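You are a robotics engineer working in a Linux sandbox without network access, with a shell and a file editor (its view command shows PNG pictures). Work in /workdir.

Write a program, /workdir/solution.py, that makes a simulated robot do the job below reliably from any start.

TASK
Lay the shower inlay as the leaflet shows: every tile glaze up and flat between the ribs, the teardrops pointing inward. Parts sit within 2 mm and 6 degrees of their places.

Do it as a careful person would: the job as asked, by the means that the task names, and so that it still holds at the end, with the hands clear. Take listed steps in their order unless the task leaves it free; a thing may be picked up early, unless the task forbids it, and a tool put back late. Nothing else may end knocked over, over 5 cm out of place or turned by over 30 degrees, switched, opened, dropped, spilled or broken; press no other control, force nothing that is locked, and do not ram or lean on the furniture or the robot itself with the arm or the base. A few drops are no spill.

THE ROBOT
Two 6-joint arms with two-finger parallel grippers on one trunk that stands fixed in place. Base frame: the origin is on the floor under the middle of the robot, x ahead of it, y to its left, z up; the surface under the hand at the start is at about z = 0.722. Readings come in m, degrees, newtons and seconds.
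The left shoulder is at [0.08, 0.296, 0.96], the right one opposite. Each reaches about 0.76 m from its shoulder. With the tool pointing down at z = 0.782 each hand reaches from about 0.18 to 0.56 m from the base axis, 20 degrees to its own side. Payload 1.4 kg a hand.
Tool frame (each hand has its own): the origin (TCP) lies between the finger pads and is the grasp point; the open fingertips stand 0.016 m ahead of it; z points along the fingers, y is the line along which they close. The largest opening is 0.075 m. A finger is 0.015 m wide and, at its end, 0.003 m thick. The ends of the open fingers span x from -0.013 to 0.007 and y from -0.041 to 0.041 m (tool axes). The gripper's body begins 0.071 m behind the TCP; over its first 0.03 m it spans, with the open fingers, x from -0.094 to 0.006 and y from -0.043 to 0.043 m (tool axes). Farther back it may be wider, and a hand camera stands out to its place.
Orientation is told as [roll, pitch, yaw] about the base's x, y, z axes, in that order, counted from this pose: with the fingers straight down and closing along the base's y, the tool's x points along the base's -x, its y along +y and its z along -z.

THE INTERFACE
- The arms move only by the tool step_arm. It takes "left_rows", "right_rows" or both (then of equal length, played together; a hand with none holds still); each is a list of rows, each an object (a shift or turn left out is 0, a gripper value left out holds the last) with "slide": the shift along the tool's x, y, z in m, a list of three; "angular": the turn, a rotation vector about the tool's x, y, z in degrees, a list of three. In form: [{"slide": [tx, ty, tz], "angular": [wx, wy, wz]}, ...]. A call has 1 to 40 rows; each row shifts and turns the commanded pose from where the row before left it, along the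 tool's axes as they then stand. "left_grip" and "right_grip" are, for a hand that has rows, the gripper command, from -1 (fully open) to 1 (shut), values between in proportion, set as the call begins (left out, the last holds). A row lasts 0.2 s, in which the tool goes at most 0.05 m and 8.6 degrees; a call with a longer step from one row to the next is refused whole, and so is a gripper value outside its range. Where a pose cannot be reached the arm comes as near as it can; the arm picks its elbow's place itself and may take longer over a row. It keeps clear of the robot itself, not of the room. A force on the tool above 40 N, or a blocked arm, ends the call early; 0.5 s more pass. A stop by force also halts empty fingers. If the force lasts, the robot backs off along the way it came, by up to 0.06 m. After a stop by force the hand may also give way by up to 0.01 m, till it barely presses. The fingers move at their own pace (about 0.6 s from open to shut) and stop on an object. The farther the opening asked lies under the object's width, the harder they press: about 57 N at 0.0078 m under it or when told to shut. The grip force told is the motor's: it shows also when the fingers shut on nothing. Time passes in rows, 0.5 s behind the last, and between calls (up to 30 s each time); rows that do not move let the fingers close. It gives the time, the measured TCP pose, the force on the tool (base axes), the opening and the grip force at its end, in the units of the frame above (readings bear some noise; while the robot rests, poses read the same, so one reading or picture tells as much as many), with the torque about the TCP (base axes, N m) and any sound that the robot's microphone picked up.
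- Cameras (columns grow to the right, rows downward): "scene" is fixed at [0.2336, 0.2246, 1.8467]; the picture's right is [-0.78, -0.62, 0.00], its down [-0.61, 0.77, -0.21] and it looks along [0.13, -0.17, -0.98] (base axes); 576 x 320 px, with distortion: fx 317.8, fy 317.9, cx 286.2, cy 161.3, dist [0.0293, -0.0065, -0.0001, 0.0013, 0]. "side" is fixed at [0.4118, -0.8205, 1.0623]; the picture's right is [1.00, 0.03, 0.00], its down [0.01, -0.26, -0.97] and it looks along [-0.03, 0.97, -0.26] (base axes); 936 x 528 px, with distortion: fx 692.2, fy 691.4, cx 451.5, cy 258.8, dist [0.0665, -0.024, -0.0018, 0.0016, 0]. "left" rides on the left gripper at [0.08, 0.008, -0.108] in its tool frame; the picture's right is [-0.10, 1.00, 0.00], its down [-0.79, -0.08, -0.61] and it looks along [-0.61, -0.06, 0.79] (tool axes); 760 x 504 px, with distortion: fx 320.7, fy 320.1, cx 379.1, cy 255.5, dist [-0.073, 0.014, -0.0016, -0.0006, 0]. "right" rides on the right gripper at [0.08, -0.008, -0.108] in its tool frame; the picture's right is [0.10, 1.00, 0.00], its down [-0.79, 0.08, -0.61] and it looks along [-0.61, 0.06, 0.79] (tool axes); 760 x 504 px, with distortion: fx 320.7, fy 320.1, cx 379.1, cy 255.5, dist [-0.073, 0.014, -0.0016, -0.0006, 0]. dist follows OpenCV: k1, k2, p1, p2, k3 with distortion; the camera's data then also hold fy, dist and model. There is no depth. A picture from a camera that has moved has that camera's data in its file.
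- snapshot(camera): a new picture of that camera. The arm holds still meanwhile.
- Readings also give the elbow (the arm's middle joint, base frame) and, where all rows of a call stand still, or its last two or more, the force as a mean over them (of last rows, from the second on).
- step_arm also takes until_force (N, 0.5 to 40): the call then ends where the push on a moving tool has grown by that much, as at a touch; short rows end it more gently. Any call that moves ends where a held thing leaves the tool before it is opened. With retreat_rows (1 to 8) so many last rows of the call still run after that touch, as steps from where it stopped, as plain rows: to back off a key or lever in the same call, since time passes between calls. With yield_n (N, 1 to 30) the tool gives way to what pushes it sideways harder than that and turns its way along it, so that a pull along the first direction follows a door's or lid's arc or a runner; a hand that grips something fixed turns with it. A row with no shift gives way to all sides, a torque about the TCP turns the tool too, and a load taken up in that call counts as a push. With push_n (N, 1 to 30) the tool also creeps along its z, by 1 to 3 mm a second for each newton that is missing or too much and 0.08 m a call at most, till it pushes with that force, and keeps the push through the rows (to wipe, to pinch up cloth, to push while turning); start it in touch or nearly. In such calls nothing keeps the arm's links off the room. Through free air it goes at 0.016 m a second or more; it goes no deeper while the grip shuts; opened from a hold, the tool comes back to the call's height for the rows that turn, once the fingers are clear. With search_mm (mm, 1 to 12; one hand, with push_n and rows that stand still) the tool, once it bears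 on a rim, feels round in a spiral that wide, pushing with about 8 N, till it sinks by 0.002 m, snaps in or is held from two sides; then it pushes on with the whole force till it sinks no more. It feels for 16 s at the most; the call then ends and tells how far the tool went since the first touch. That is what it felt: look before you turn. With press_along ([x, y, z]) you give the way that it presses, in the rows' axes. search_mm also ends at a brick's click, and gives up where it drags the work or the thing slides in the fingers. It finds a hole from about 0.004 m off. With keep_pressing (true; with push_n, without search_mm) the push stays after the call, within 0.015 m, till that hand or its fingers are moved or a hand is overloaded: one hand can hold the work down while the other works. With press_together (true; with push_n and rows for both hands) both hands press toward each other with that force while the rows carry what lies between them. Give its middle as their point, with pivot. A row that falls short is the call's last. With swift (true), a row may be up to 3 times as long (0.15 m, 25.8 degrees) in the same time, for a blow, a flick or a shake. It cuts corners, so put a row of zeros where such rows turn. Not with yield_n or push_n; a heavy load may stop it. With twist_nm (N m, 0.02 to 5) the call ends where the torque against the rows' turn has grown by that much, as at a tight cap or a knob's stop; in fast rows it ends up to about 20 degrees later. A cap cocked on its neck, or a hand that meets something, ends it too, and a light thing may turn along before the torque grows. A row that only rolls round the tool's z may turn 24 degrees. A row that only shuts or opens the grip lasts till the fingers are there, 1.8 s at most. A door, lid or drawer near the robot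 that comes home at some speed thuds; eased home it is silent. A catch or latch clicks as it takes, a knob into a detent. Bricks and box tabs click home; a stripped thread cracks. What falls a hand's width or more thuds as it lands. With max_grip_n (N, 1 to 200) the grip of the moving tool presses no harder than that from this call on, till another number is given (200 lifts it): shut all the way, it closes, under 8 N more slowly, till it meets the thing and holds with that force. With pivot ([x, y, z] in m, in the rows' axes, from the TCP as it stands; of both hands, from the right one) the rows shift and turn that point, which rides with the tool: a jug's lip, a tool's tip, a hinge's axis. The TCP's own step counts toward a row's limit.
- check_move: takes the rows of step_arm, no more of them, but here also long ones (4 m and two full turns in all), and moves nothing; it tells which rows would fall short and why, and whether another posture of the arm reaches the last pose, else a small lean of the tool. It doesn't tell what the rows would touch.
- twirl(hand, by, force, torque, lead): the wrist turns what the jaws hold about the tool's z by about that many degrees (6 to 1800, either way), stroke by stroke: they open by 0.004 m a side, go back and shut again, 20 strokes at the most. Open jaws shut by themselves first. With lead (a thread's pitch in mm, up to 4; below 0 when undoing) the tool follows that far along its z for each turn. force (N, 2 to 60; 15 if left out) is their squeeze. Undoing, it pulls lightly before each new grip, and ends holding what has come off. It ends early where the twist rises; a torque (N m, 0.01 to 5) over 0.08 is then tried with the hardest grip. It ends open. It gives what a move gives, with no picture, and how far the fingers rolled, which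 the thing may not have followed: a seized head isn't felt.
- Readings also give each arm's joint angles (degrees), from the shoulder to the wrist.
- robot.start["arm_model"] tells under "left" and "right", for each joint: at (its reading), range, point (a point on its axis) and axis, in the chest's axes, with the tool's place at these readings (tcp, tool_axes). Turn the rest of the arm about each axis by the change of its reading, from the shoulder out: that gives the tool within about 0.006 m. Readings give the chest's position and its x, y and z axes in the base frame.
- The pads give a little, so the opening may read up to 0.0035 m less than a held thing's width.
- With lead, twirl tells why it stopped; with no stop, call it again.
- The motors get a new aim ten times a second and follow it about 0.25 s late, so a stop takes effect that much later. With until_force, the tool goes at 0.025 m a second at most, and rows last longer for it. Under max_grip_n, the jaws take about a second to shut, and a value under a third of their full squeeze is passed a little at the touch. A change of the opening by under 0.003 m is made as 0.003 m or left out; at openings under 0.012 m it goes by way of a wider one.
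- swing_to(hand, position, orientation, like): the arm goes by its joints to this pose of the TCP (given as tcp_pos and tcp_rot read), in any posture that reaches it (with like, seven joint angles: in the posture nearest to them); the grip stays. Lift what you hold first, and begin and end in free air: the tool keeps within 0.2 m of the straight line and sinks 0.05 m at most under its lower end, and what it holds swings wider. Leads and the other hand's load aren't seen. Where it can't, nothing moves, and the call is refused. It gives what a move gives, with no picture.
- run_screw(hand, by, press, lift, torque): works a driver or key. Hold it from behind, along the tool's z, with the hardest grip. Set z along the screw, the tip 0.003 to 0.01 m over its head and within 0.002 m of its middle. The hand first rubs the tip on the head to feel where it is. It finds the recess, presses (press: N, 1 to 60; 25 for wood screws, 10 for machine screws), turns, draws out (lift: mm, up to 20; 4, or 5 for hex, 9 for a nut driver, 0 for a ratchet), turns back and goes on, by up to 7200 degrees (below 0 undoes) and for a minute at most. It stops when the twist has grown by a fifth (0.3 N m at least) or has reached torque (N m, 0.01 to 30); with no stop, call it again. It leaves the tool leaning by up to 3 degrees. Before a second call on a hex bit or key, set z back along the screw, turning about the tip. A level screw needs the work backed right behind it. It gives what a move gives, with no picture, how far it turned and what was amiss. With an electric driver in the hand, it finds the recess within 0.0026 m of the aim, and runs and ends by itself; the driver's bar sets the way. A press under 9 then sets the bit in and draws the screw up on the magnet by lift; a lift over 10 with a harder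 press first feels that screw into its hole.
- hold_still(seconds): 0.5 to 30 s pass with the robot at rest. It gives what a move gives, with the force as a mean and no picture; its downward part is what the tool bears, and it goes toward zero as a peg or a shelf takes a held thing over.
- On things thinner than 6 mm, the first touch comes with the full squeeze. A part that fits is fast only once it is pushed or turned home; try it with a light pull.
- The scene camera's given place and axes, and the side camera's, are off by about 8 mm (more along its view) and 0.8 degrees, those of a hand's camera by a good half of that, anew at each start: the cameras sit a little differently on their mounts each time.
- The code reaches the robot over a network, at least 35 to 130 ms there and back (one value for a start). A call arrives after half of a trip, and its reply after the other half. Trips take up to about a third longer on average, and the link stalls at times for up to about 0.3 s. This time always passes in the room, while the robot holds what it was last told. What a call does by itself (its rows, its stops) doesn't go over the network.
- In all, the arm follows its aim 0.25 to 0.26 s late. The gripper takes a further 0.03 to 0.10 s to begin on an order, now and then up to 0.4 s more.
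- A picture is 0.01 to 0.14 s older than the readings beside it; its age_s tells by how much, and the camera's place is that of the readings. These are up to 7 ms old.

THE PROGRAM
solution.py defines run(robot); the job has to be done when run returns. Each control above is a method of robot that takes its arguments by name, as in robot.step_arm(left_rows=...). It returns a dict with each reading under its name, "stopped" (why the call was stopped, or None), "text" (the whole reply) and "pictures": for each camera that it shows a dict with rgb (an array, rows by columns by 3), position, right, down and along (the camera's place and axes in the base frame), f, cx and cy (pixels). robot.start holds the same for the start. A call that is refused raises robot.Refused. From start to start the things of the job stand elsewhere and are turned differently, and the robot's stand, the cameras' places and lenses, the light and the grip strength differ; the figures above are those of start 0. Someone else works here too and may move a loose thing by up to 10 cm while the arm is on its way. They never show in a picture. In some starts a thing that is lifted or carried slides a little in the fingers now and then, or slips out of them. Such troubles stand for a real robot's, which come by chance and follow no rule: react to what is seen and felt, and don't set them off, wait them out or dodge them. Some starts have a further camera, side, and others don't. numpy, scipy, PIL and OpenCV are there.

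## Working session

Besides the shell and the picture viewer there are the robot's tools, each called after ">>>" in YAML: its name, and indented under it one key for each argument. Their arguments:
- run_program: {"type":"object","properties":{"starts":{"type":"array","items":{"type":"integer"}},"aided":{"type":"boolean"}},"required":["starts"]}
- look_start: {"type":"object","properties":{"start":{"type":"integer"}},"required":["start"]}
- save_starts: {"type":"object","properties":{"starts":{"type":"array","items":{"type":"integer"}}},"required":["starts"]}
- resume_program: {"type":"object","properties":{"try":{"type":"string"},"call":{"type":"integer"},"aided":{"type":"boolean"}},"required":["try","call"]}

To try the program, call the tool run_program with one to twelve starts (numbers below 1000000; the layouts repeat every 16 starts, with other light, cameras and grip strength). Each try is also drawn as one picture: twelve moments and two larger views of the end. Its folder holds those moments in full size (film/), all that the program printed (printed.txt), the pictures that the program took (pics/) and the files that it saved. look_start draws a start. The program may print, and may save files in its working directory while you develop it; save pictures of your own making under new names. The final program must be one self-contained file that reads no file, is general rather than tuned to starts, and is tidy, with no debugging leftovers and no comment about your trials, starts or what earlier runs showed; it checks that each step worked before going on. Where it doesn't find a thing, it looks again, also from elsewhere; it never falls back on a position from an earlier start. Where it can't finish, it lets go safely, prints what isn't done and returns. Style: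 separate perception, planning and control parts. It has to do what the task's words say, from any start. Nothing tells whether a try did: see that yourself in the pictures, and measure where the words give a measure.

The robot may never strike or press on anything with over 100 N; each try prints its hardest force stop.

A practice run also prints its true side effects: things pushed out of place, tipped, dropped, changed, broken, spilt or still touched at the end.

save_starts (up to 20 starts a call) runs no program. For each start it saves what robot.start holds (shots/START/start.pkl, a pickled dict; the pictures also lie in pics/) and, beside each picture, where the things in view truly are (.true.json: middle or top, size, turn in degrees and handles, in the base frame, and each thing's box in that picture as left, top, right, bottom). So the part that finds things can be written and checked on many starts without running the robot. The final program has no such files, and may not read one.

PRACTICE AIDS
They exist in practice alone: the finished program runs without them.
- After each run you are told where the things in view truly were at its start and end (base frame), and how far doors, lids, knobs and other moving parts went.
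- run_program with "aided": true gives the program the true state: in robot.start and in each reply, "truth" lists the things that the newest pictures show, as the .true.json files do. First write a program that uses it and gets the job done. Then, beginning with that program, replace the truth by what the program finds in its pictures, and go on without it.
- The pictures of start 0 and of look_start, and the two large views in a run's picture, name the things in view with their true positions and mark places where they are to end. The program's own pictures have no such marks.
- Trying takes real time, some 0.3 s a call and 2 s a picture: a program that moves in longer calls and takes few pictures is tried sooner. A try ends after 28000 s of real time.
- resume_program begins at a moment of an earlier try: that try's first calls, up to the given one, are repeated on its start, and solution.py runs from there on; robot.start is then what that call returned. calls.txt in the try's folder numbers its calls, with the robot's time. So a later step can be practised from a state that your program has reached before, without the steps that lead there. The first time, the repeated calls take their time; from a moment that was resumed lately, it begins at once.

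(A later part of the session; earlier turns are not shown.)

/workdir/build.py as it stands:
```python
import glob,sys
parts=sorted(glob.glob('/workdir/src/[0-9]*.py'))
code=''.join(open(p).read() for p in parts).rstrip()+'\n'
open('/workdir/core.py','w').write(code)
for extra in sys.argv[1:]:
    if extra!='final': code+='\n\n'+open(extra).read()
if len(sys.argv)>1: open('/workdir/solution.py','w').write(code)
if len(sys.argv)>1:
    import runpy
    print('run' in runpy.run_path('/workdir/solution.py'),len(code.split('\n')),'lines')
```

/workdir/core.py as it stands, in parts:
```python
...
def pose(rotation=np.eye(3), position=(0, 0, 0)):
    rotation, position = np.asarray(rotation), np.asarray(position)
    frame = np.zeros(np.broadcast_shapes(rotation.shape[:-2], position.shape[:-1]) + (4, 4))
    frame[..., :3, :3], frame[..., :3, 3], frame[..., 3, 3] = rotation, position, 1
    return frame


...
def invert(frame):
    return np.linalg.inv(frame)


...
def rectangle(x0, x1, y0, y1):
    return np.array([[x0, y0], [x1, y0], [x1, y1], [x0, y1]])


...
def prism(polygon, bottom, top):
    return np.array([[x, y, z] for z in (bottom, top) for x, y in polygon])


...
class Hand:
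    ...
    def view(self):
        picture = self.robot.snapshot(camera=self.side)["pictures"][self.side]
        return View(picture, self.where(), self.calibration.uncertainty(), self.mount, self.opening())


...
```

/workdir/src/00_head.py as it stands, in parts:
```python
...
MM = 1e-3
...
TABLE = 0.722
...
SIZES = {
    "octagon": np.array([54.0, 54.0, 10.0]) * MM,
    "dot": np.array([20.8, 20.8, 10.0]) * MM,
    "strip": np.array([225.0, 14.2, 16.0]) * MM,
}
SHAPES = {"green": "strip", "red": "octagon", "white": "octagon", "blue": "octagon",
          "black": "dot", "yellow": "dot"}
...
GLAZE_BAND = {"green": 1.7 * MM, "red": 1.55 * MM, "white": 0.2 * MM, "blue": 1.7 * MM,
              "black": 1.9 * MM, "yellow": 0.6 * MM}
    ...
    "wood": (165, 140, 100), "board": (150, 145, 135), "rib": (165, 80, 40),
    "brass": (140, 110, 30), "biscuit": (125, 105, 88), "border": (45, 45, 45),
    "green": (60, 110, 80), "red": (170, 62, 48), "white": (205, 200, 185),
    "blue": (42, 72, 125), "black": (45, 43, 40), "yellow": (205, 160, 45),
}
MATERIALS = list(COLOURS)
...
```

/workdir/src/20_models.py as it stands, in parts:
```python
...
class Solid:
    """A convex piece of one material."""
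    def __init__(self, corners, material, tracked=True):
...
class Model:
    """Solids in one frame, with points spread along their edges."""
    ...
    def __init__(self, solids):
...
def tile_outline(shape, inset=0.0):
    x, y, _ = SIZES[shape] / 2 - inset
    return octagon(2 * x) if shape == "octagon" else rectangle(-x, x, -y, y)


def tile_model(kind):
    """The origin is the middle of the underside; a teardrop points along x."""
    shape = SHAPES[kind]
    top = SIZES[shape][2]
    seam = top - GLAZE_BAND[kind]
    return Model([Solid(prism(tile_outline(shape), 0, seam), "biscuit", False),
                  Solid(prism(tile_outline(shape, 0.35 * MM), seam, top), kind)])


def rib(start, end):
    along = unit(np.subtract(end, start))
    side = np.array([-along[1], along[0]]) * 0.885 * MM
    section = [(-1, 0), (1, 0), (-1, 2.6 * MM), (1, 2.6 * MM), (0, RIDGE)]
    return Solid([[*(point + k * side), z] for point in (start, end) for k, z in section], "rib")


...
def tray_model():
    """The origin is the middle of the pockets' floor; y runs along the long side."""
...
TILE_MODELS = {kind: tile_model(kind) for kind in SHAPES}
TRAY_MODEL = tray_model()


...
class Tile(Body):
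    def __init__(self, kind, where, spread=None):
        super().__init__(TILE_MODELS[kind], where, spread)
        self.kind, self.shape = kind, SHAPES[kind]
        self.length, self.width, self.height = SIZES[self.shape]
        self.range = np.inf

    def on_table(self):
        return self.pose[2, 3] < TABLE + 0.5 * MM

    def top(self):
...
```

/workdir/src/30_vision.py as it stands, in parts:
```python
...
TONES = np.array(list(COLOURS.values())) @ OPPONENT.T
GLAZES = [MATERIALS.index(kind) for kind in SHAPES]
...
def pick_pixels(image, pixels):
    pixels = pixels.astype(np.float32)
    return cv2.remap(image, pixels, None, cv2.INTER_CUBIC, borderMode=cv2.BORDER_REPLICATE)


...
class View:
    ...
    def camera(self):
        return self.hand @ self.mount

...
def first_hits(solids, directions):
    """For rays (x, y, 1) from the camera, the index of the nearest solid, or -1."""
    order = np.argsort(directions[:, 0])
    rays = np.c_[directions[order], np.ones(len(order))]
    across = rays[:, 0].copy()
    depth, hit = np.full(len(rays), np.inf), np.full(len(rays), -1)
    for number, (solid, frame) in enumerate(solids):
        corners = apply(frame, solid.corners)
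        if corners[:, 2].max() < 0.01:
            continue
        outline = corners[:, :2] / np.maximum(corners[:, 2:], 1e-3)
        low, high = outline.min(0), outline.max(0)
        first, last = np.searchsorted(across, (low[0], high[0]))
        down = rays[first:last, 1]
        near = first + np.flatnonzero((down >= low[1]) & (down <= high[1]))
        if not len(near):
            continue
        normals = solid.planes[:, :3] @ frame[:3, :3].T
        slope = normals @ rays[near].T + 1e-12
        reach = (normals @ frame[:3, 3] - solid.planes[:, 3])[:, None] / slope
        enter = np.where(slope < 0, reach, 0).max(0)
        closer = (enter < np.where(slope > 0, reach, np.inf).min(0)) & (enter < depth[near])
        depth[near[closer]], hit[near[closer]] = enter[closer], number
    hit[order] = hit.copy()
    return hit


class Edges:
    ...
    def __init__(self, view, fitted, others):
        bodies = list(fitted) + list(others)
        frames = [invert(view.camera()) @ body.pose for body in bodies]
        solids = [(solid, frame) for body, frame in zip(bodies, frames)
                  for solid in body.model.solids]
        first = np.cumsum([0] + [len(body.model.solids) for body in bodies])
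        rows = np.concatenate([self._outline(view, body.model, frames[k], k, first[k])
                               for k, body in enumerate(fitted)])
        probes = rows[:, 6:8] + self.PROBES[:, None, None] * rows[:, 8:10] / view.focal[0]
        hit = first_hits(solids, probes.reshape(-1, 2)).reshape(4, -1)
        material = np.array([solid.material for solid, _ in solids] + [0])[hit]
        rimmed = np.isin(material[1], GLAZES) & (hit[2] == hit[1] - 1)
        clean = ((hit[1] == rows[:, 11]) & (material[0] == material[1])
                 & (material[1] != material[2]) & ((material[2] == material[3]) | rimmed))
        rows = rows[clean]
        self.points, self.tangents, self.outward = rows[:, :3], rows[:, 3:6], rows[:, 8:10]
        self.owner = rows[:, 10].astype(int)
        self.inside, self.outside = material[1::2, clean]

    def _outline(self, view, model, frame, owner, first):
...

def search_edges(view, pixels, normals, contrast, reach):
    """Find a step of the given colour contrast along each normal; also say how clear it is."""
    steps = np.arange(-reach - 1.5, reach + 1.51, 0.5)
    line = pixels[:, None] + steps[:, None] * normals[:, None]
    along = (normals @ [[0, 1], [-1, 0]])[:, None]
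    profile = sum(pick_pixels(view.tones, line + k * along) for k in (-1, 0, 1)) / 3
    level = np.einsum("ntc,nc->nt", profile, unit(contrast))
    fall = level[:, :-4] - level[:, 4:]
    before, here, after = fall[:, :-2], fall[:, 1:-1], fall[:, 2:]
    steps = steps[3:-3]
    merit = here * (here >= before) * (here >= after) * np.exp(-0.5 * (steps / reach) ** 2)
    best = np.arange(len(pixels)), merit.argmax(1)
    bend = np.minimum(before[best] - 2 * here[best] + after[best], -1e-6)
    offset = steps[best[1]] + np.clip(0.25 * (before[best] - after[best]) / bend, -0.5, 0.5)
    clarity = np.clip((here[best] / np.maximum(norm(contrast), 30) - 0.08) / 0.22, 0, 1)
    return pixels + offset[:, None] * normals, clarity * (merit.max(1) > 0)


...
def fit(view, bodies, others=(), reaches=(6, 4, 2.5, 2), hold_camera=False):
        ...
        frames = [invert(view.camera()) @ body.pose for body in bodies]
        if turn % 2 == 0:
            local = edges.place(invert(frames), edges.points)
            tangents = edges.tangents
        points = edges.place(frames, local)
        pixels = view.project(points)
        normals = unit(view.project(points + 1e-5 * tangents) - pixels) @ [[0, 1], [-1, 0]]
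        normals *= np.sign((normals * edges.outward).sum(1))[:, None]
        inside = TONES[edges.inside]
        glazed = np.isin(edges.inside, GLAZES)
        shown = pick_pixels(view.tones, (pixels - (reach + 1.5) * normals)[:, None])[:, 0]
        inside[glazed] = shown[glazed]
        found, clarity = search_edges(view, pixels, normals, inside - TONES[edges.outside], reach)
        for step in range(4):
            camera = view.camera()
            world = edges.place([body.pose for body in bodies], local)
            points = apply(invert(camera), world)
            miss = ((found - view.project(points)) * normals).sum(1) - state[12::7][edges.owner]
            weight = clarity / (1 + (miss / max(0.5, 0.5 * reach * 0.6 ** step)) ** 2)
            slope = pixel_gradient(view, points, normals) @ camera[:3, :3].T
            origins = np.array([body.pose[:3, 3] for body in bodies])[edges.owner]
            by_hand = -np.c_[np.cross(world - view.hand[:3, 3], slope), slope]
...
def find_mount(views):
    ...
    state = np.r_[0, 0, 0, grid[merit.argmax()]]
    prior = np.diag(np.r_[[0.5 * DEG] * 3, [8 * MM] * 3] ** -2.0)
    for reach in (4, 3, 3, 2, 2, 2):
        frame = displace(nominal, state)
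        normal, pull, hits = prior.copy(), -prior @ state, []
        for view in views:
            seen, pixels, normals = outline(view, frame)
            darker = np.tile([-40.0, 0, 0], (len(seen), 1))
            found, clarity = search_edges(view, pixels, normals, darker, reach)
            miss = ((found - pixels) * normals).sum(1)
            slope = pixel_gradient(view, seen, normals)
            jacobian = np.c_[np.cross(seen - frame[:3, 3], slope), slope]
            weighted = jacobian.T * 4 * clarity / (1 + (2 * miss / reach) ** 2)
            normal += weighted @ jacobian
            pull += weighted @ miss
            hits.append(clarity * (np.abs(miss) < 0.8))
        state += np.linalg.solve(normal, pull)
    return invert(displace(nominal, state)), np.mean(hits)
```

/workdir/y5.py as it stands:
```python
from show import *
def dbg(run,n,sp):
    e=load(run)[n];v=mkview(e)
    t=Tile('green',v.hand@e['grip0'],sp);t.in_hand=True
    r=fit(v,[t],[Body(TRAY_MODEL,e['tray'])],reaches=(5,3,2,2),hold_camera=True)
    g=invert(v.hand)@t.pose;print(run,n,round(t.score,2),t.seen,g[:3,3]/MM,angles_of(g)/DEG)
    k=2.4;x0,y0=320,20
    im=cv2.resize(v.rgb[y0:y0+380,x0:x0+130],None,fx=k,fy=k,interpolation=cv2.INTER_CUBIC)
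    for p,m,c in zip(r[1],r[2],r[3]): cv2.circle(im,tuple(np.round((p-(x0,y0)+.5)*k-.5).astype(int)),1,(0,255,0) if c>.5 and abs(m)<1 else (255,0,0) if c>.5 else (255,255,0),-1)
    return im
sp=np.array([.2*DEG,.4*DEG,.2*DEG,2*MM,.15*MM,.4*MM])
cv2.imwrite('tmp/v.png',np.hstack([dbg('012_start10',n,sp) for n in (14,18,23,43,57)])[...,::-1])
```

View /workdir/tmp/v.png

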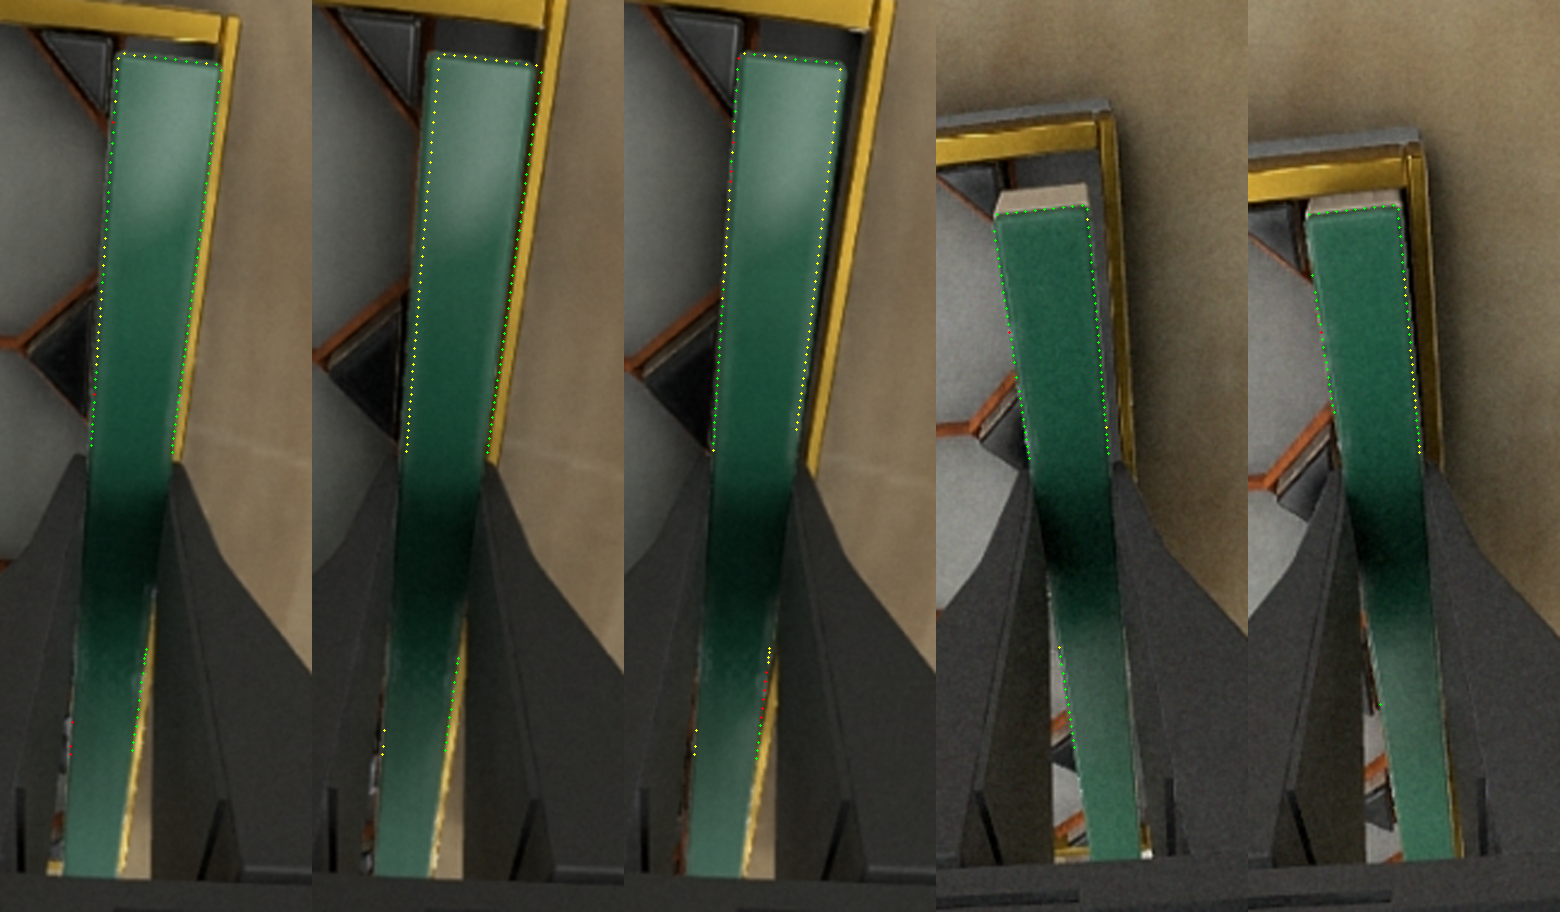

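```bash
cd /workdir; cp -r src src_012; python - <<'E'
import re
def sub(path,old,new):
    s=open(path).read();assert s.count(old)==1,(path,old,s.count(old));open(path,'w').write(s.replace(old,new))
h='src/00_head.py'
sub(h,'''    "brass": (140, 110, 30), "biscuit": (125, 105, 88), "border": (45, 45, 45),
''','''    "brass": (140, 110, 30), "biscuit": (125, 105, 88), "border": (45, 45, 45),
    "bare": (190, 168, 148), "band": (60, 105, 80),
''')
m='src/20_models.py'
sub(m,'''def rib(start, end):''','''def fallen_strip_model():
    """A strip that lies on its side, with its glaze toward y."""
    length, height, width = SIZES["strip"]
    seam = width / 2 - GLAZE_BAND["green"]
    return Model([Solid(prism(rectangle(-length / 2, length / 2, *span), 0, height), material)
                  for span, material in (((-width / 2, seam), "bare"), ((seam, width / 2), "band"))])


def rib(start, end):''')
sub(m,'''def tile_model(kind):''','''def side_points(shape, count, inset=0.0):
    """So many points along each side of a tile's outline, side by side."""
    corners = tile_outline(shape, inset)
    part = (np.arange(count)[:, None] + 0.5) / count
    return corners[:, None] + part * (np.roll(corners, 1, axis=0) - corners)[:, None]


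def tile_model(kind):''')
sub(m,'''TRAY_MODEL = tray_model()
''','''FALLEN_STRIP = fallen_strip_model()
TRAY_MODEL = tray_model()
''')
sub(m,'''    def __init__(self, kind, where, spread=None):
        super().__init__(TILE_MODELS[kind], where, spread)
        self.kind, self.shape = kind, SHAPES[kind]
        self.length, self.width, self.height = SIZES[self.shape]
        self.range = np.inf

    def on_table(self):
        return self.pose[2, 3] < TABLE + 0.5 * MM
''','''    def __init__(self, kind, where, spread=None, fallen=False):
        super().__init__(FALLEN_STRIP if fallen else TILE_MODELS[kind], where, spread)
        self.kind, self.shape, self.fallen = kind, SHAPES[kind], fallen
        self.length, self.width, self.height = SIZES[self.shape][[0, 2, 1] if fallen else [0, 1, 2]]
        self.range = np.inf

    def twin(self, where=None, spread=None):
        return Tile(self.kind, self.pose if where is None else where, spread, self.fallen)

    def on_table(self):
        return self.pose[2, 3] < TABLE + 0.8 * MM
''')
v='src/30_vision.py'
sub(v,'''    """For rays (x, y, 1) from the camera, the index of the nearest solid, or -1."""''','''    """For rays (x, y, 1) from the camera: the index of the nearest solid, or -1, and its depth."""''')
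sub(v,'''    hit[order] = hit.copy()
    return hit
''','''    hit[order], depth[order] = hit.copy(), depth.copy()
    return hit, depth


def solids_of(bodies, camera):
    frames = [invert(camera) @ body.pose for body in bodies]
    return [(solid, frame) for body, frame in zip(bodies, frames) for solid in body.model.solids]


def materials_of(solids, hit):
    return np.array([solid.material for solid, _ in solids] + [MATERIALS.index("wood")])[hit]
''')
sub(v,'''        frames = [invert(view.camera()) @ body.pose for body in bodies]
        solids = [(solid, frame) for body, frame in zip(bodies, frames)
                  for solid in body.model.solids]
        first = np.cumsum([0] + [len(body.model.solids) for body in bodies])
        rows = np.concatenate([self._outline(view, body.model, frames[k], k, first[k])
                               for k, body in enumerate(fitted)])
        probes = rows[:, 6:8] + self.PROBES[:, None, None] * rows[:, 8:10] / view.focal[0]
        hit = first_hits(solids, probes.reshape(-1, 2)).reshape(4, -1)
        material = np.array([solid.material for solid, _ in solids] + [0])[hit]
''','''        solids = solids_of(bodies, view.camera())
        first = np.cumsum([0] + [len(body.model.solids) for body in bodies])
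        rows = np.concatenate([self._outline(view, body.model, solids[first[k]][1], k, first[k])
                               for k, body in enumerate(fitted)])
        probes = rows[:, 6:8] + self.PROBES[:, None, None] * rows[:, 8:10] / view.focal[0]
        hit = first_hits(solids, probes.reshape(-1, 2))[0].reshape(4, -1)
        material = materials_of(solids, hit)
''')
sub(v,'''def search_edges(view, pixels, normals, contrast, reach):
    """Find a step of the given colour contrast along each normal; also say how clear it is."""''','''def search_edges(view, pixels, normals, contrast, reach):
    """How far along each normal a step of the given colour contrast lies, and how clear it is."""''')
sub(v,'''    return pixels + offset[:, None] * normals, clarity * (merit.max(1) > 0)
''','''    return offset, clarity * (merit.max(1) > 0)


def match_edges(view, edges, pixels, normals, reach):
    """Search for a model's edges. A glaze may shine, and what lies beside it may be in shadow."""
    inside, outside = TONES[edges.inside], TONES[edges.outside]
    glazed = np.isin(edges.inside, GLAZES)
    shown = pick_pixels(view.tones, (pixels - (reach + 1.5) * normals)[:, None])[:, 0]
    inside[glazed] = shown[glazed]
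    offset, clarity = search_edges(view, pixels, normals, inside - outside, reach)
    near = np.flatnonzero(glazed & (edges.outside != MATERIALS.index("wood")))
    if len(near):
        shadow, depth = search_edges(view, pixels[near], normals[near], (inside - outside / 4)[near], reach)
        better = (depth > clarity[near] + 0.3) | (depth > 0.7) & (np.abs(shadow) < np.abs(offset[near]) - 0.5)
        offset[near[better]], clarity[near[better]] = shadow[better], depth[better]
    return pixels + offset[:, None] * normals, clarity
''')
sub(v,'''        inside = TONES[edges.inside]
        glazed = np.isin(edges.inside, GLAZES)
        shown = pick_pixels(view.tones, (pixels - (reach + 1.5) * normals)[:, None])[:, 0]
        inside[glazed] = shown[glazed]
        found, clarity = search_edges(view, pixels, normals, inside - TONES[edges.outside], reach)
        for step''','''        found, clarity = match_edges(view, edges, pixels, normals, reach)
        for step''')
sub(v,'''            found, clarity = search_edges(view, pixels, normals, darker, reach)
            miss = ((found - pixels) * normals).sum(1)
''','''            miss, clarity = search_edges(view, pixels, normals, darker, reach)
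''')
E
python build.py; python y5.py
```

```text
012_start10 14 0.95 117 [52.02  0.04 -4.66] [ 0.    5.11 -0.03]
012_start10 18 0.98 116 [51.99 -0.04 -4.4 ] [-0.15  4.58  0.03]
012_start10 23 0.97 107 [51.99  0.01 -4.38] [-0.11  4.64 -0.  ]
012_start10 43 0.91 86 [65.97 -0.11 -8.65] [-0.04 -0.    0.05]
012_start10 57 0.93 48 [66.02  0.07 -8.72] [-0.19 -0.03 -0.03]
```

View /workdir/tmp/v.png

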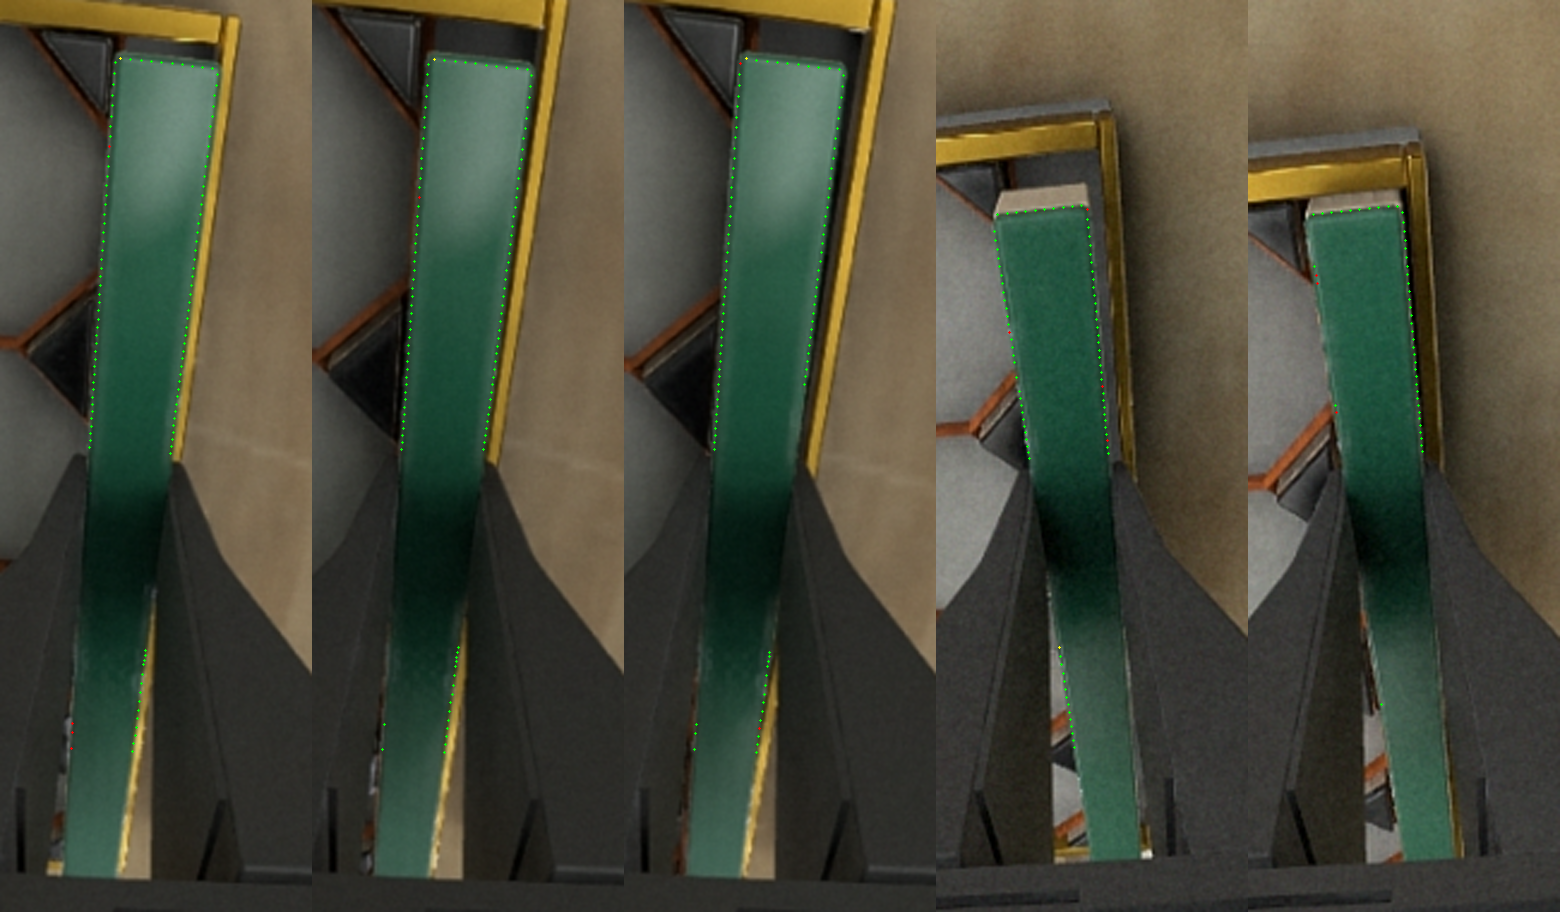

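```bash
cd /workdir && wc -l src/*.py && cat build.py && cat src/00_head.py src/10_geometry.py src/20_models.py
```

```text
   62 src/00_head.py
  106 src/10_geometry.py
  156 src/20_models.py
  307 src/30_vision.py
  228 src/40_detect.py
  194 src/45_world.py
  166 src/50_kinematics.py
   94 src/60_paths.py
  323 src/65_plans.py
   94 src/70_hand.py
  171 src/80_skills.py
   95 src/90_job.py
 1996 total
import glob,sys
parts=sorted(glob.glob('/workdir/src/[0-9]*.py'))
code=''.join(open(p).read() for p in parts).rstrip()+'\n'
open('/workdir/core.py','w').write(code)
for extra in sys.argv[1:]:
    if extra!='final': code+='\n\n'+open(extra).read()
if len(sys.argv)>1: open('/workdir/solution.py','w').write(code)
if len(sys.argv)>1:
    import runpy
    print('run' in runpy.run_path('/workdir/solution.py'),len(code.split('\n')),'lines')
"""Lay the shower inlay: two strips, twelve octagons and six dots into a ribbed tray.

Perception fits solid models of the fingers, the tray and the tiles to the edges in the
hand cameras' pictures. Planning picks the arm, the grasp and the way. Control steers the
fingertips by what the camera sees, and the job checks every step in a new picture.

Lengths are in metres and angles in radians. A hand's frame has its origin between the
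fingertips, x away from its camera, y along the closing line and z up along the fingers.
"""
import itertools
from collections import Counter

import cv2
import numpy as np
from scipy.optimize import linear_sum_assignment
from scipy.spatial import ConvexHull
from scipy.spatial.transform import Rotation

MM = 1e-3
DEG = np.pi / 180

TABLE = 0.722
BOARD = 12.4 * MM
FLOOR = TABLE + BOARD
PITCH = 57 * MM
RIDGE = 4.15 * MM
RIM = 9.45 * MM
INNER = np.array([101.8, 113.2]) * MM
OUTER = np.array([105.8, 117.6]) * MM
CHANNEL = 94.1 * MM

SIZES = {
    "octagon": np.array([54.0, 54.0, 10.0]) * MM,
    "dot": np.array([20.8, 20.8, 10.0]) * MM,
    "strip": np.array([225.0, 14.2, 16.0]) * MM,
}
SHAPES = {"green": "strip", "red": "octagon", "white": "octagon", "blue": "octagon",
          "black": "dot", "yellow": "dot"}
# How far down a tile's side its glaze stands out from the body.
GLAZE_BAND = {"green": 1.7 * MM, "red": 1.55 * MM, "white": 0.2 * MM, "blue": 1.7 * MM,
              "black": 1.9 * MM, "yellow": 0.6 * MM}
SYMMETRY = {"octagon": 8, "dot": 4, "strip": 2}
COLOURS = {
    "wood": (165, 140, 100), "board": (150, 145, 135), "rib": (165, 80, 40),
    "brass": (140, 110, 30), "biscuit": (125, 105, 88), "border": (45, 45, 45),
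    "bare": (190, 168, 148), "band": (60, 105, 80),
    "green": (60, 110, 80), "red": (170, 62, 48), "white": (205, 200, 185),
    "blue": (42, 72, 125), "black": (45, 43, 40), "yellow": (205, 160, 45),
}
MATERIALS = list(COLOURS)

# The outline of one finger as the hand's camera sees it, with the pad at y = 0.
FINGER = np.array([[49.45, 1.76, 45.7], [13.14, -0.34, 5.1], [0.28, 0.19, 0.0],
                   [-1.21, 2.65, 0.7], [-1.37, 7.55, 28.85], [-1.52, 22.82, 65.6],
                   [-3.37, 24.27, 74.1]]) * MM
WIDEST = 75 * MM


class Trouble(Exception):
    """A step did not work; the job looks again and tries anew."""


# ======================================================================================
# Geometry
# ======================================================================================

def pose(rotation=np.eye(3), position=(0, 0, 0)):
    rotation, position = np.asarray(rotation), np.asarray(position)
    frame = np.zeros(np.broadcast_shapes(rotation.shape[:-2], position.shape[:-1]) + (4, 4))
    frame[..., :3, :3], frame[..., :3, 3], frame[..., 3, 3] = rotation, position, 1
    return frame


def shift(x=0.0, y=0.0, z=0.0):
    return pose(position=(x, y, z))


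def invert(frame):
    return np.linalg.inv(frame)


def apply(frame, points):
    return np.asarray(points) @ frame[:3, :3].T + frame[:3, 3]


def attitude(yaw, lean=0.0, roll=0.0):
    """Lean swings the fingertips away from the camera, roll swings them sideways."""
    angles = np.stack(np.broadcast_arrays(yaw, roll, np.negative(lean)), -1)
    turns = Rotation.from_euler("ZXY", angles.reshape(-1, 3)).as_matrix()
    return turns.reshape(angles.shape + (3,))


def angles_of(frame):
    yaw, roll, pitch = Rotation.from_matrix(frame[:3, :3]).as_euler("ZXY")
    return np.array([yaw, -pitch, roll])


def flat(x, y, z, yaw):
    return pose(attitude(yaw), (x, y, z))


def tilt_of(frame):
    return np.arccos(np.clip(frame[2, 2], -1, 1))


def wrap(angle, period=2 * np.pi):
    return (angle + period / 2) % period - period / 2


def displace(frame, twist):
    """Turn a frame about its own origin and shift it, both in the outer axes."""
    turn = Rotation.from_rotvec(twist[:3]).as_matrix()
    return pose(turn @ frame[:3, :3], frame[:3, 3] + twist[3:6])


def twist_between(start, end):
    turn = Rotation.from_matrix(end[:3, :3] @ start[:3, :3].T).as_rotvec()
    return np.r_[turn, end[:3, 3] - start[:3, 3]]


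def norm(vectors):
    return np.linalg.norm(vectors, axis=-1)


def unit(vectors):
    return vectors / np.maximum(norm(vectors), 1e-12)[..., None]


def rectangle(x0, x1, y0, y1):
    return np.array([[x0, y0], [x1, y0], [x1, y1], [x0, y1]])


def octagon(flats):
    angle = (np.arange(8) + 0.5) * 45 * DEG
    return np.c_[np.cos(angle), np.sin(angle)] * flats / 2 / np.cos(22.5 * DEG)


def prism(polygon, bottom, top):
    return np.array([[x, y, z] for z in (bottom, top) for x, y in polygon])


def carry_outline(frame, outline):
    return outline @ frame[:2, :2].T + frame[:2, 3]


def outward_normals(outline):
    normals = unit(np.roll(outline, -1, axis=0) - outline) @ [[0, -1], [1, 0]]
    return normals * np.sign(normals[0] @ (outline[0] - outline.mean(0)))


def gap_between(one, other):
    """How far apart two outlines are, roughly; below zero they overlap."""
    gaps = []
    for first, second in ((one, other), (other, one)):
        normals = outward_normals(first)
        gaps.append(((second @ normals.T).min(0) - (first * normals).sum(1)).max())
    return max(gaps)


def raised(where, height):
    return shift(z=height) @ where


def about(point, change):
    """The change of pose, made about this point instead of the origin."""
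    return shift(*point) @ change @ shift(*np.negative(point))


# ======================================================================================
# Perception: models of the things
# ======================================================================================

class Solid:
    """A convex piece of one material."""

    def __init__(self, corners, material, tracked=True):
        self.corners = np.asarray(corners, float)
        self.material = MATERIALS.index(material)
        hull = ConvexHull(self.corners)
        alike = np.abs(hull.equations[:, None] - hull.equations).max(-1) < 1e-6
        first, face = np.unique(alike.argmax(1), return_inverse=True)
        self.planes = hull.equations[first]
        self.edges = [(*self.corners[np.delete(triangle, k)],
                       self.planes[face[i], :3], self.planes[face[j], :3])
                      for i, triangle in enumerate(hull.simplices)
                      for k, j in enumerate(hull.neighbors[i]) if tracked and face[i] < face[j]]


class Model:
    """Solids in one frame, with points spread along their edges."""

    SPACING = 1.25 * MM

    def __init__(self, solids):
        self.solids = solids
        rows = []
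        for index, solid in enumerate(solids):
            for start, end, left, right in solid.edges:
                length = norm(end - start)
                count = int(length / self.SPACING)
                for k in range(count if length > 3 * MM else 0):
                    part = (k + 0.5) / count
                    rows.append([*(start + part * (end - start)), *(end - start) / length,
                                 *left, *right, min(part, 1 - part) * length,
                                 k - count // 2, index])
        rows = np.array(rows)
        self.points, self.tangents, self.left, self.right = np.split(rows[:, :12], 4, axis=1)
        self.to_corner = rows[:, 12]
        self.rank, self.solid = rows[:, 13:].astype(int).T


def tile_outline(shape, inset=0.0):
    x, y, _ = SIZES[shape] / 2 - inset
    return octagon(2 * x) if shape == "octagon" else rectangle(-x, x, -y, y)


def side_points(shape, count, inset=0.0):
    """So many points along each side of a tile's outline, side by side."""
    corners = tile_outline(shape, inset)
    part = (np.arange(count)[:, None] + 0.5) / count
    return corners[:, None] + part * (np.roll(corners, 1, axis=0) - corners)[:, None]


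def tile_model(kind):
    """The origin is the middle of the underside; a teardrop points along x."""
    shape = SHAPES[kind]
    top = SIZES[shape][2]
    seam = top - GLAZE_BAND[kind]
    return Model([Solid(prism(tile_outline(shape), 0, seam), "biscuit", False),
                  Solid(prism(tile_outline(shape, 0.35 * MM), seam, top), kind)])


def fallen_strip_model():
    """A strip that lies on its side, with its glaze toward y."""
    length, height, width = SIZES["strip"]
    seam = width / 2 - GLAZE_BAND["green"]
    return Model([Solid(prism(rectangle(-length / 2, length / 2, *span), 0, height), material)
                  for span, material in (((-width / 2, seam), "bare"), ((seam, width / 2), "band"))])


def rib(start, end):
    along = unit(np.subtract(end, start))
    side = np.array([-along[1], along[0]]) * 0.885 * MM
    section = [(-1, 0), (1, 0), (-1, 2.6 * MM), (1, 2.6 * MM), (0, RIDGE)]
    return Solid([[*(point + k * side), z] for point in (start, end) for k, z in section], "rib")


def tray_border():
    """The outlines of the rim's four bars and of the fixed triangles along it."""
    (u, v), (wide, long), leg = INNER, OUTER, 12.8 * MM
    bars, triangles = [], []
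    for s in (-1, 1):
        bars += [rectangle(s * u, s * wide, -long, long), rectangle(-u, u, s * v, s * long)]
        a, b = s * (np.array([1.5, 2]) * PITCH - 1.5 * MM)
        triangles += [[(a, y - leg), (a, y + leg), (a - s * leg, y)] for y in (-PITCH, 0, PITCH)]
        triangles += [[(x - leg, b), (x + leg, b), (x, b - s * leg)] for x in (-PITCH / 2, PITCH / 2)]
        triangles += [[(a, t * b), (a, t * (b - s * leg)), (a - s * leg, t * b)] for t in (-1, 1)]
    return bars, list(np.array(triangles))


def tray_model():
    """The origin is the middle of the pockets' floor; y runs along the long side."""
    solids, seen = [], set()
    cell = octagon(PITCH)
    for i, j, k in itertools.product((-1, 0, 1), (-1.5, -0.5, 0.5, 1.5), range(8)):
        start, end = cell[[k - 1, k]] + np.array([i, j]) * PITCH
        u, v = np.round((start + end) / 2 / PITCH, 2)
        if (u, v) not in seen and abs(u) < 1.5 and abs(v) < 2:
            seen.add((u, v))
            solids.append(rib(start, end))
    solids += [rib(np.array([u, -2]) * PITCH, np.array([u, 2]) * PITCH) for u in (-1.5, 1.5)]
    for bar in BARS:
        crest = np.clip(bar, -INNER - [2 * MM, 1], INNER + [2 * MM, 1])
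        solids.append(Solid(prism(crest, 0.6 * MM, RIM), "brass"))
        if (crest != bar).any():
            solids.append(Solid(prism(crest + np.sign(bar) * [2 * MM, 0], 0, RIM), "brass", False))
    solids += [Solid(prism(triangle, 0, RIM), "border", False) for triangle in TRIANGLES]
    return Model(solids + [Solid(prism(TRAY_OUTLINE, -BOARD, 0), "board", False)])


BARS, TRIANGLES = tray_border()
TRAY_OUTLINE = rectangle(-1, 1, -1, 1) * OUTER
TILE_MODELS = {kind: tile_model(kind) for kind in SHAPES}
FALLEN_STRIP = fallen_strip_model()
TRAY_MODEL = tray_model()


class Body:
    """A model at a pose. The spread (turn, shift) says how far a fit may move it."""

    def __init__(self, model, where, spread=None):
        self.model, self.pose, self.spread = model, where, spread
        self.in_hand = False
        self.score, self.seen = 0.0, 0


class Tile(Body):
    def __init__(self, kind, where, spread=None, fallen=False):
        super().__init__(FALLEN_STRIP if fallen else TILE_MODELS[kind], where, spread)
        self.kind, self.shape, self.fallen = kind, SHAPES[kind], fallen
        self.length, self.width, self.height = SIZES[self.shape][[0, 2, 1] if fallen else [0, 1, 2]]
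        self.range = np.inf

    def twin(self, where=None, spread=None):
        return Tile(self.kind, self.pose if where is None else where, spread, self.fallen)

    def on_table(self):
        return self.pose[2, 3] < TABLE + 0.8 * MM

    def top(self):
        return apply(self.pose, prism(tile_outline(self.shape), 0, self.height))[:, 2].max()

    def middle(self):
        return apply(self.pose, (0, 0, self.height / 2))

    def footprint(self):
        return carry_outline(self.pose, tile_outline(self.shape))


def spread(tilt, yaw, across, height):
    """Standard deviations, given in degrees and millimetres."""
    return np.array([tilt * DEG, tilt * DEG, yaw * DEG, across * MM, across * MM, height * MM])
```

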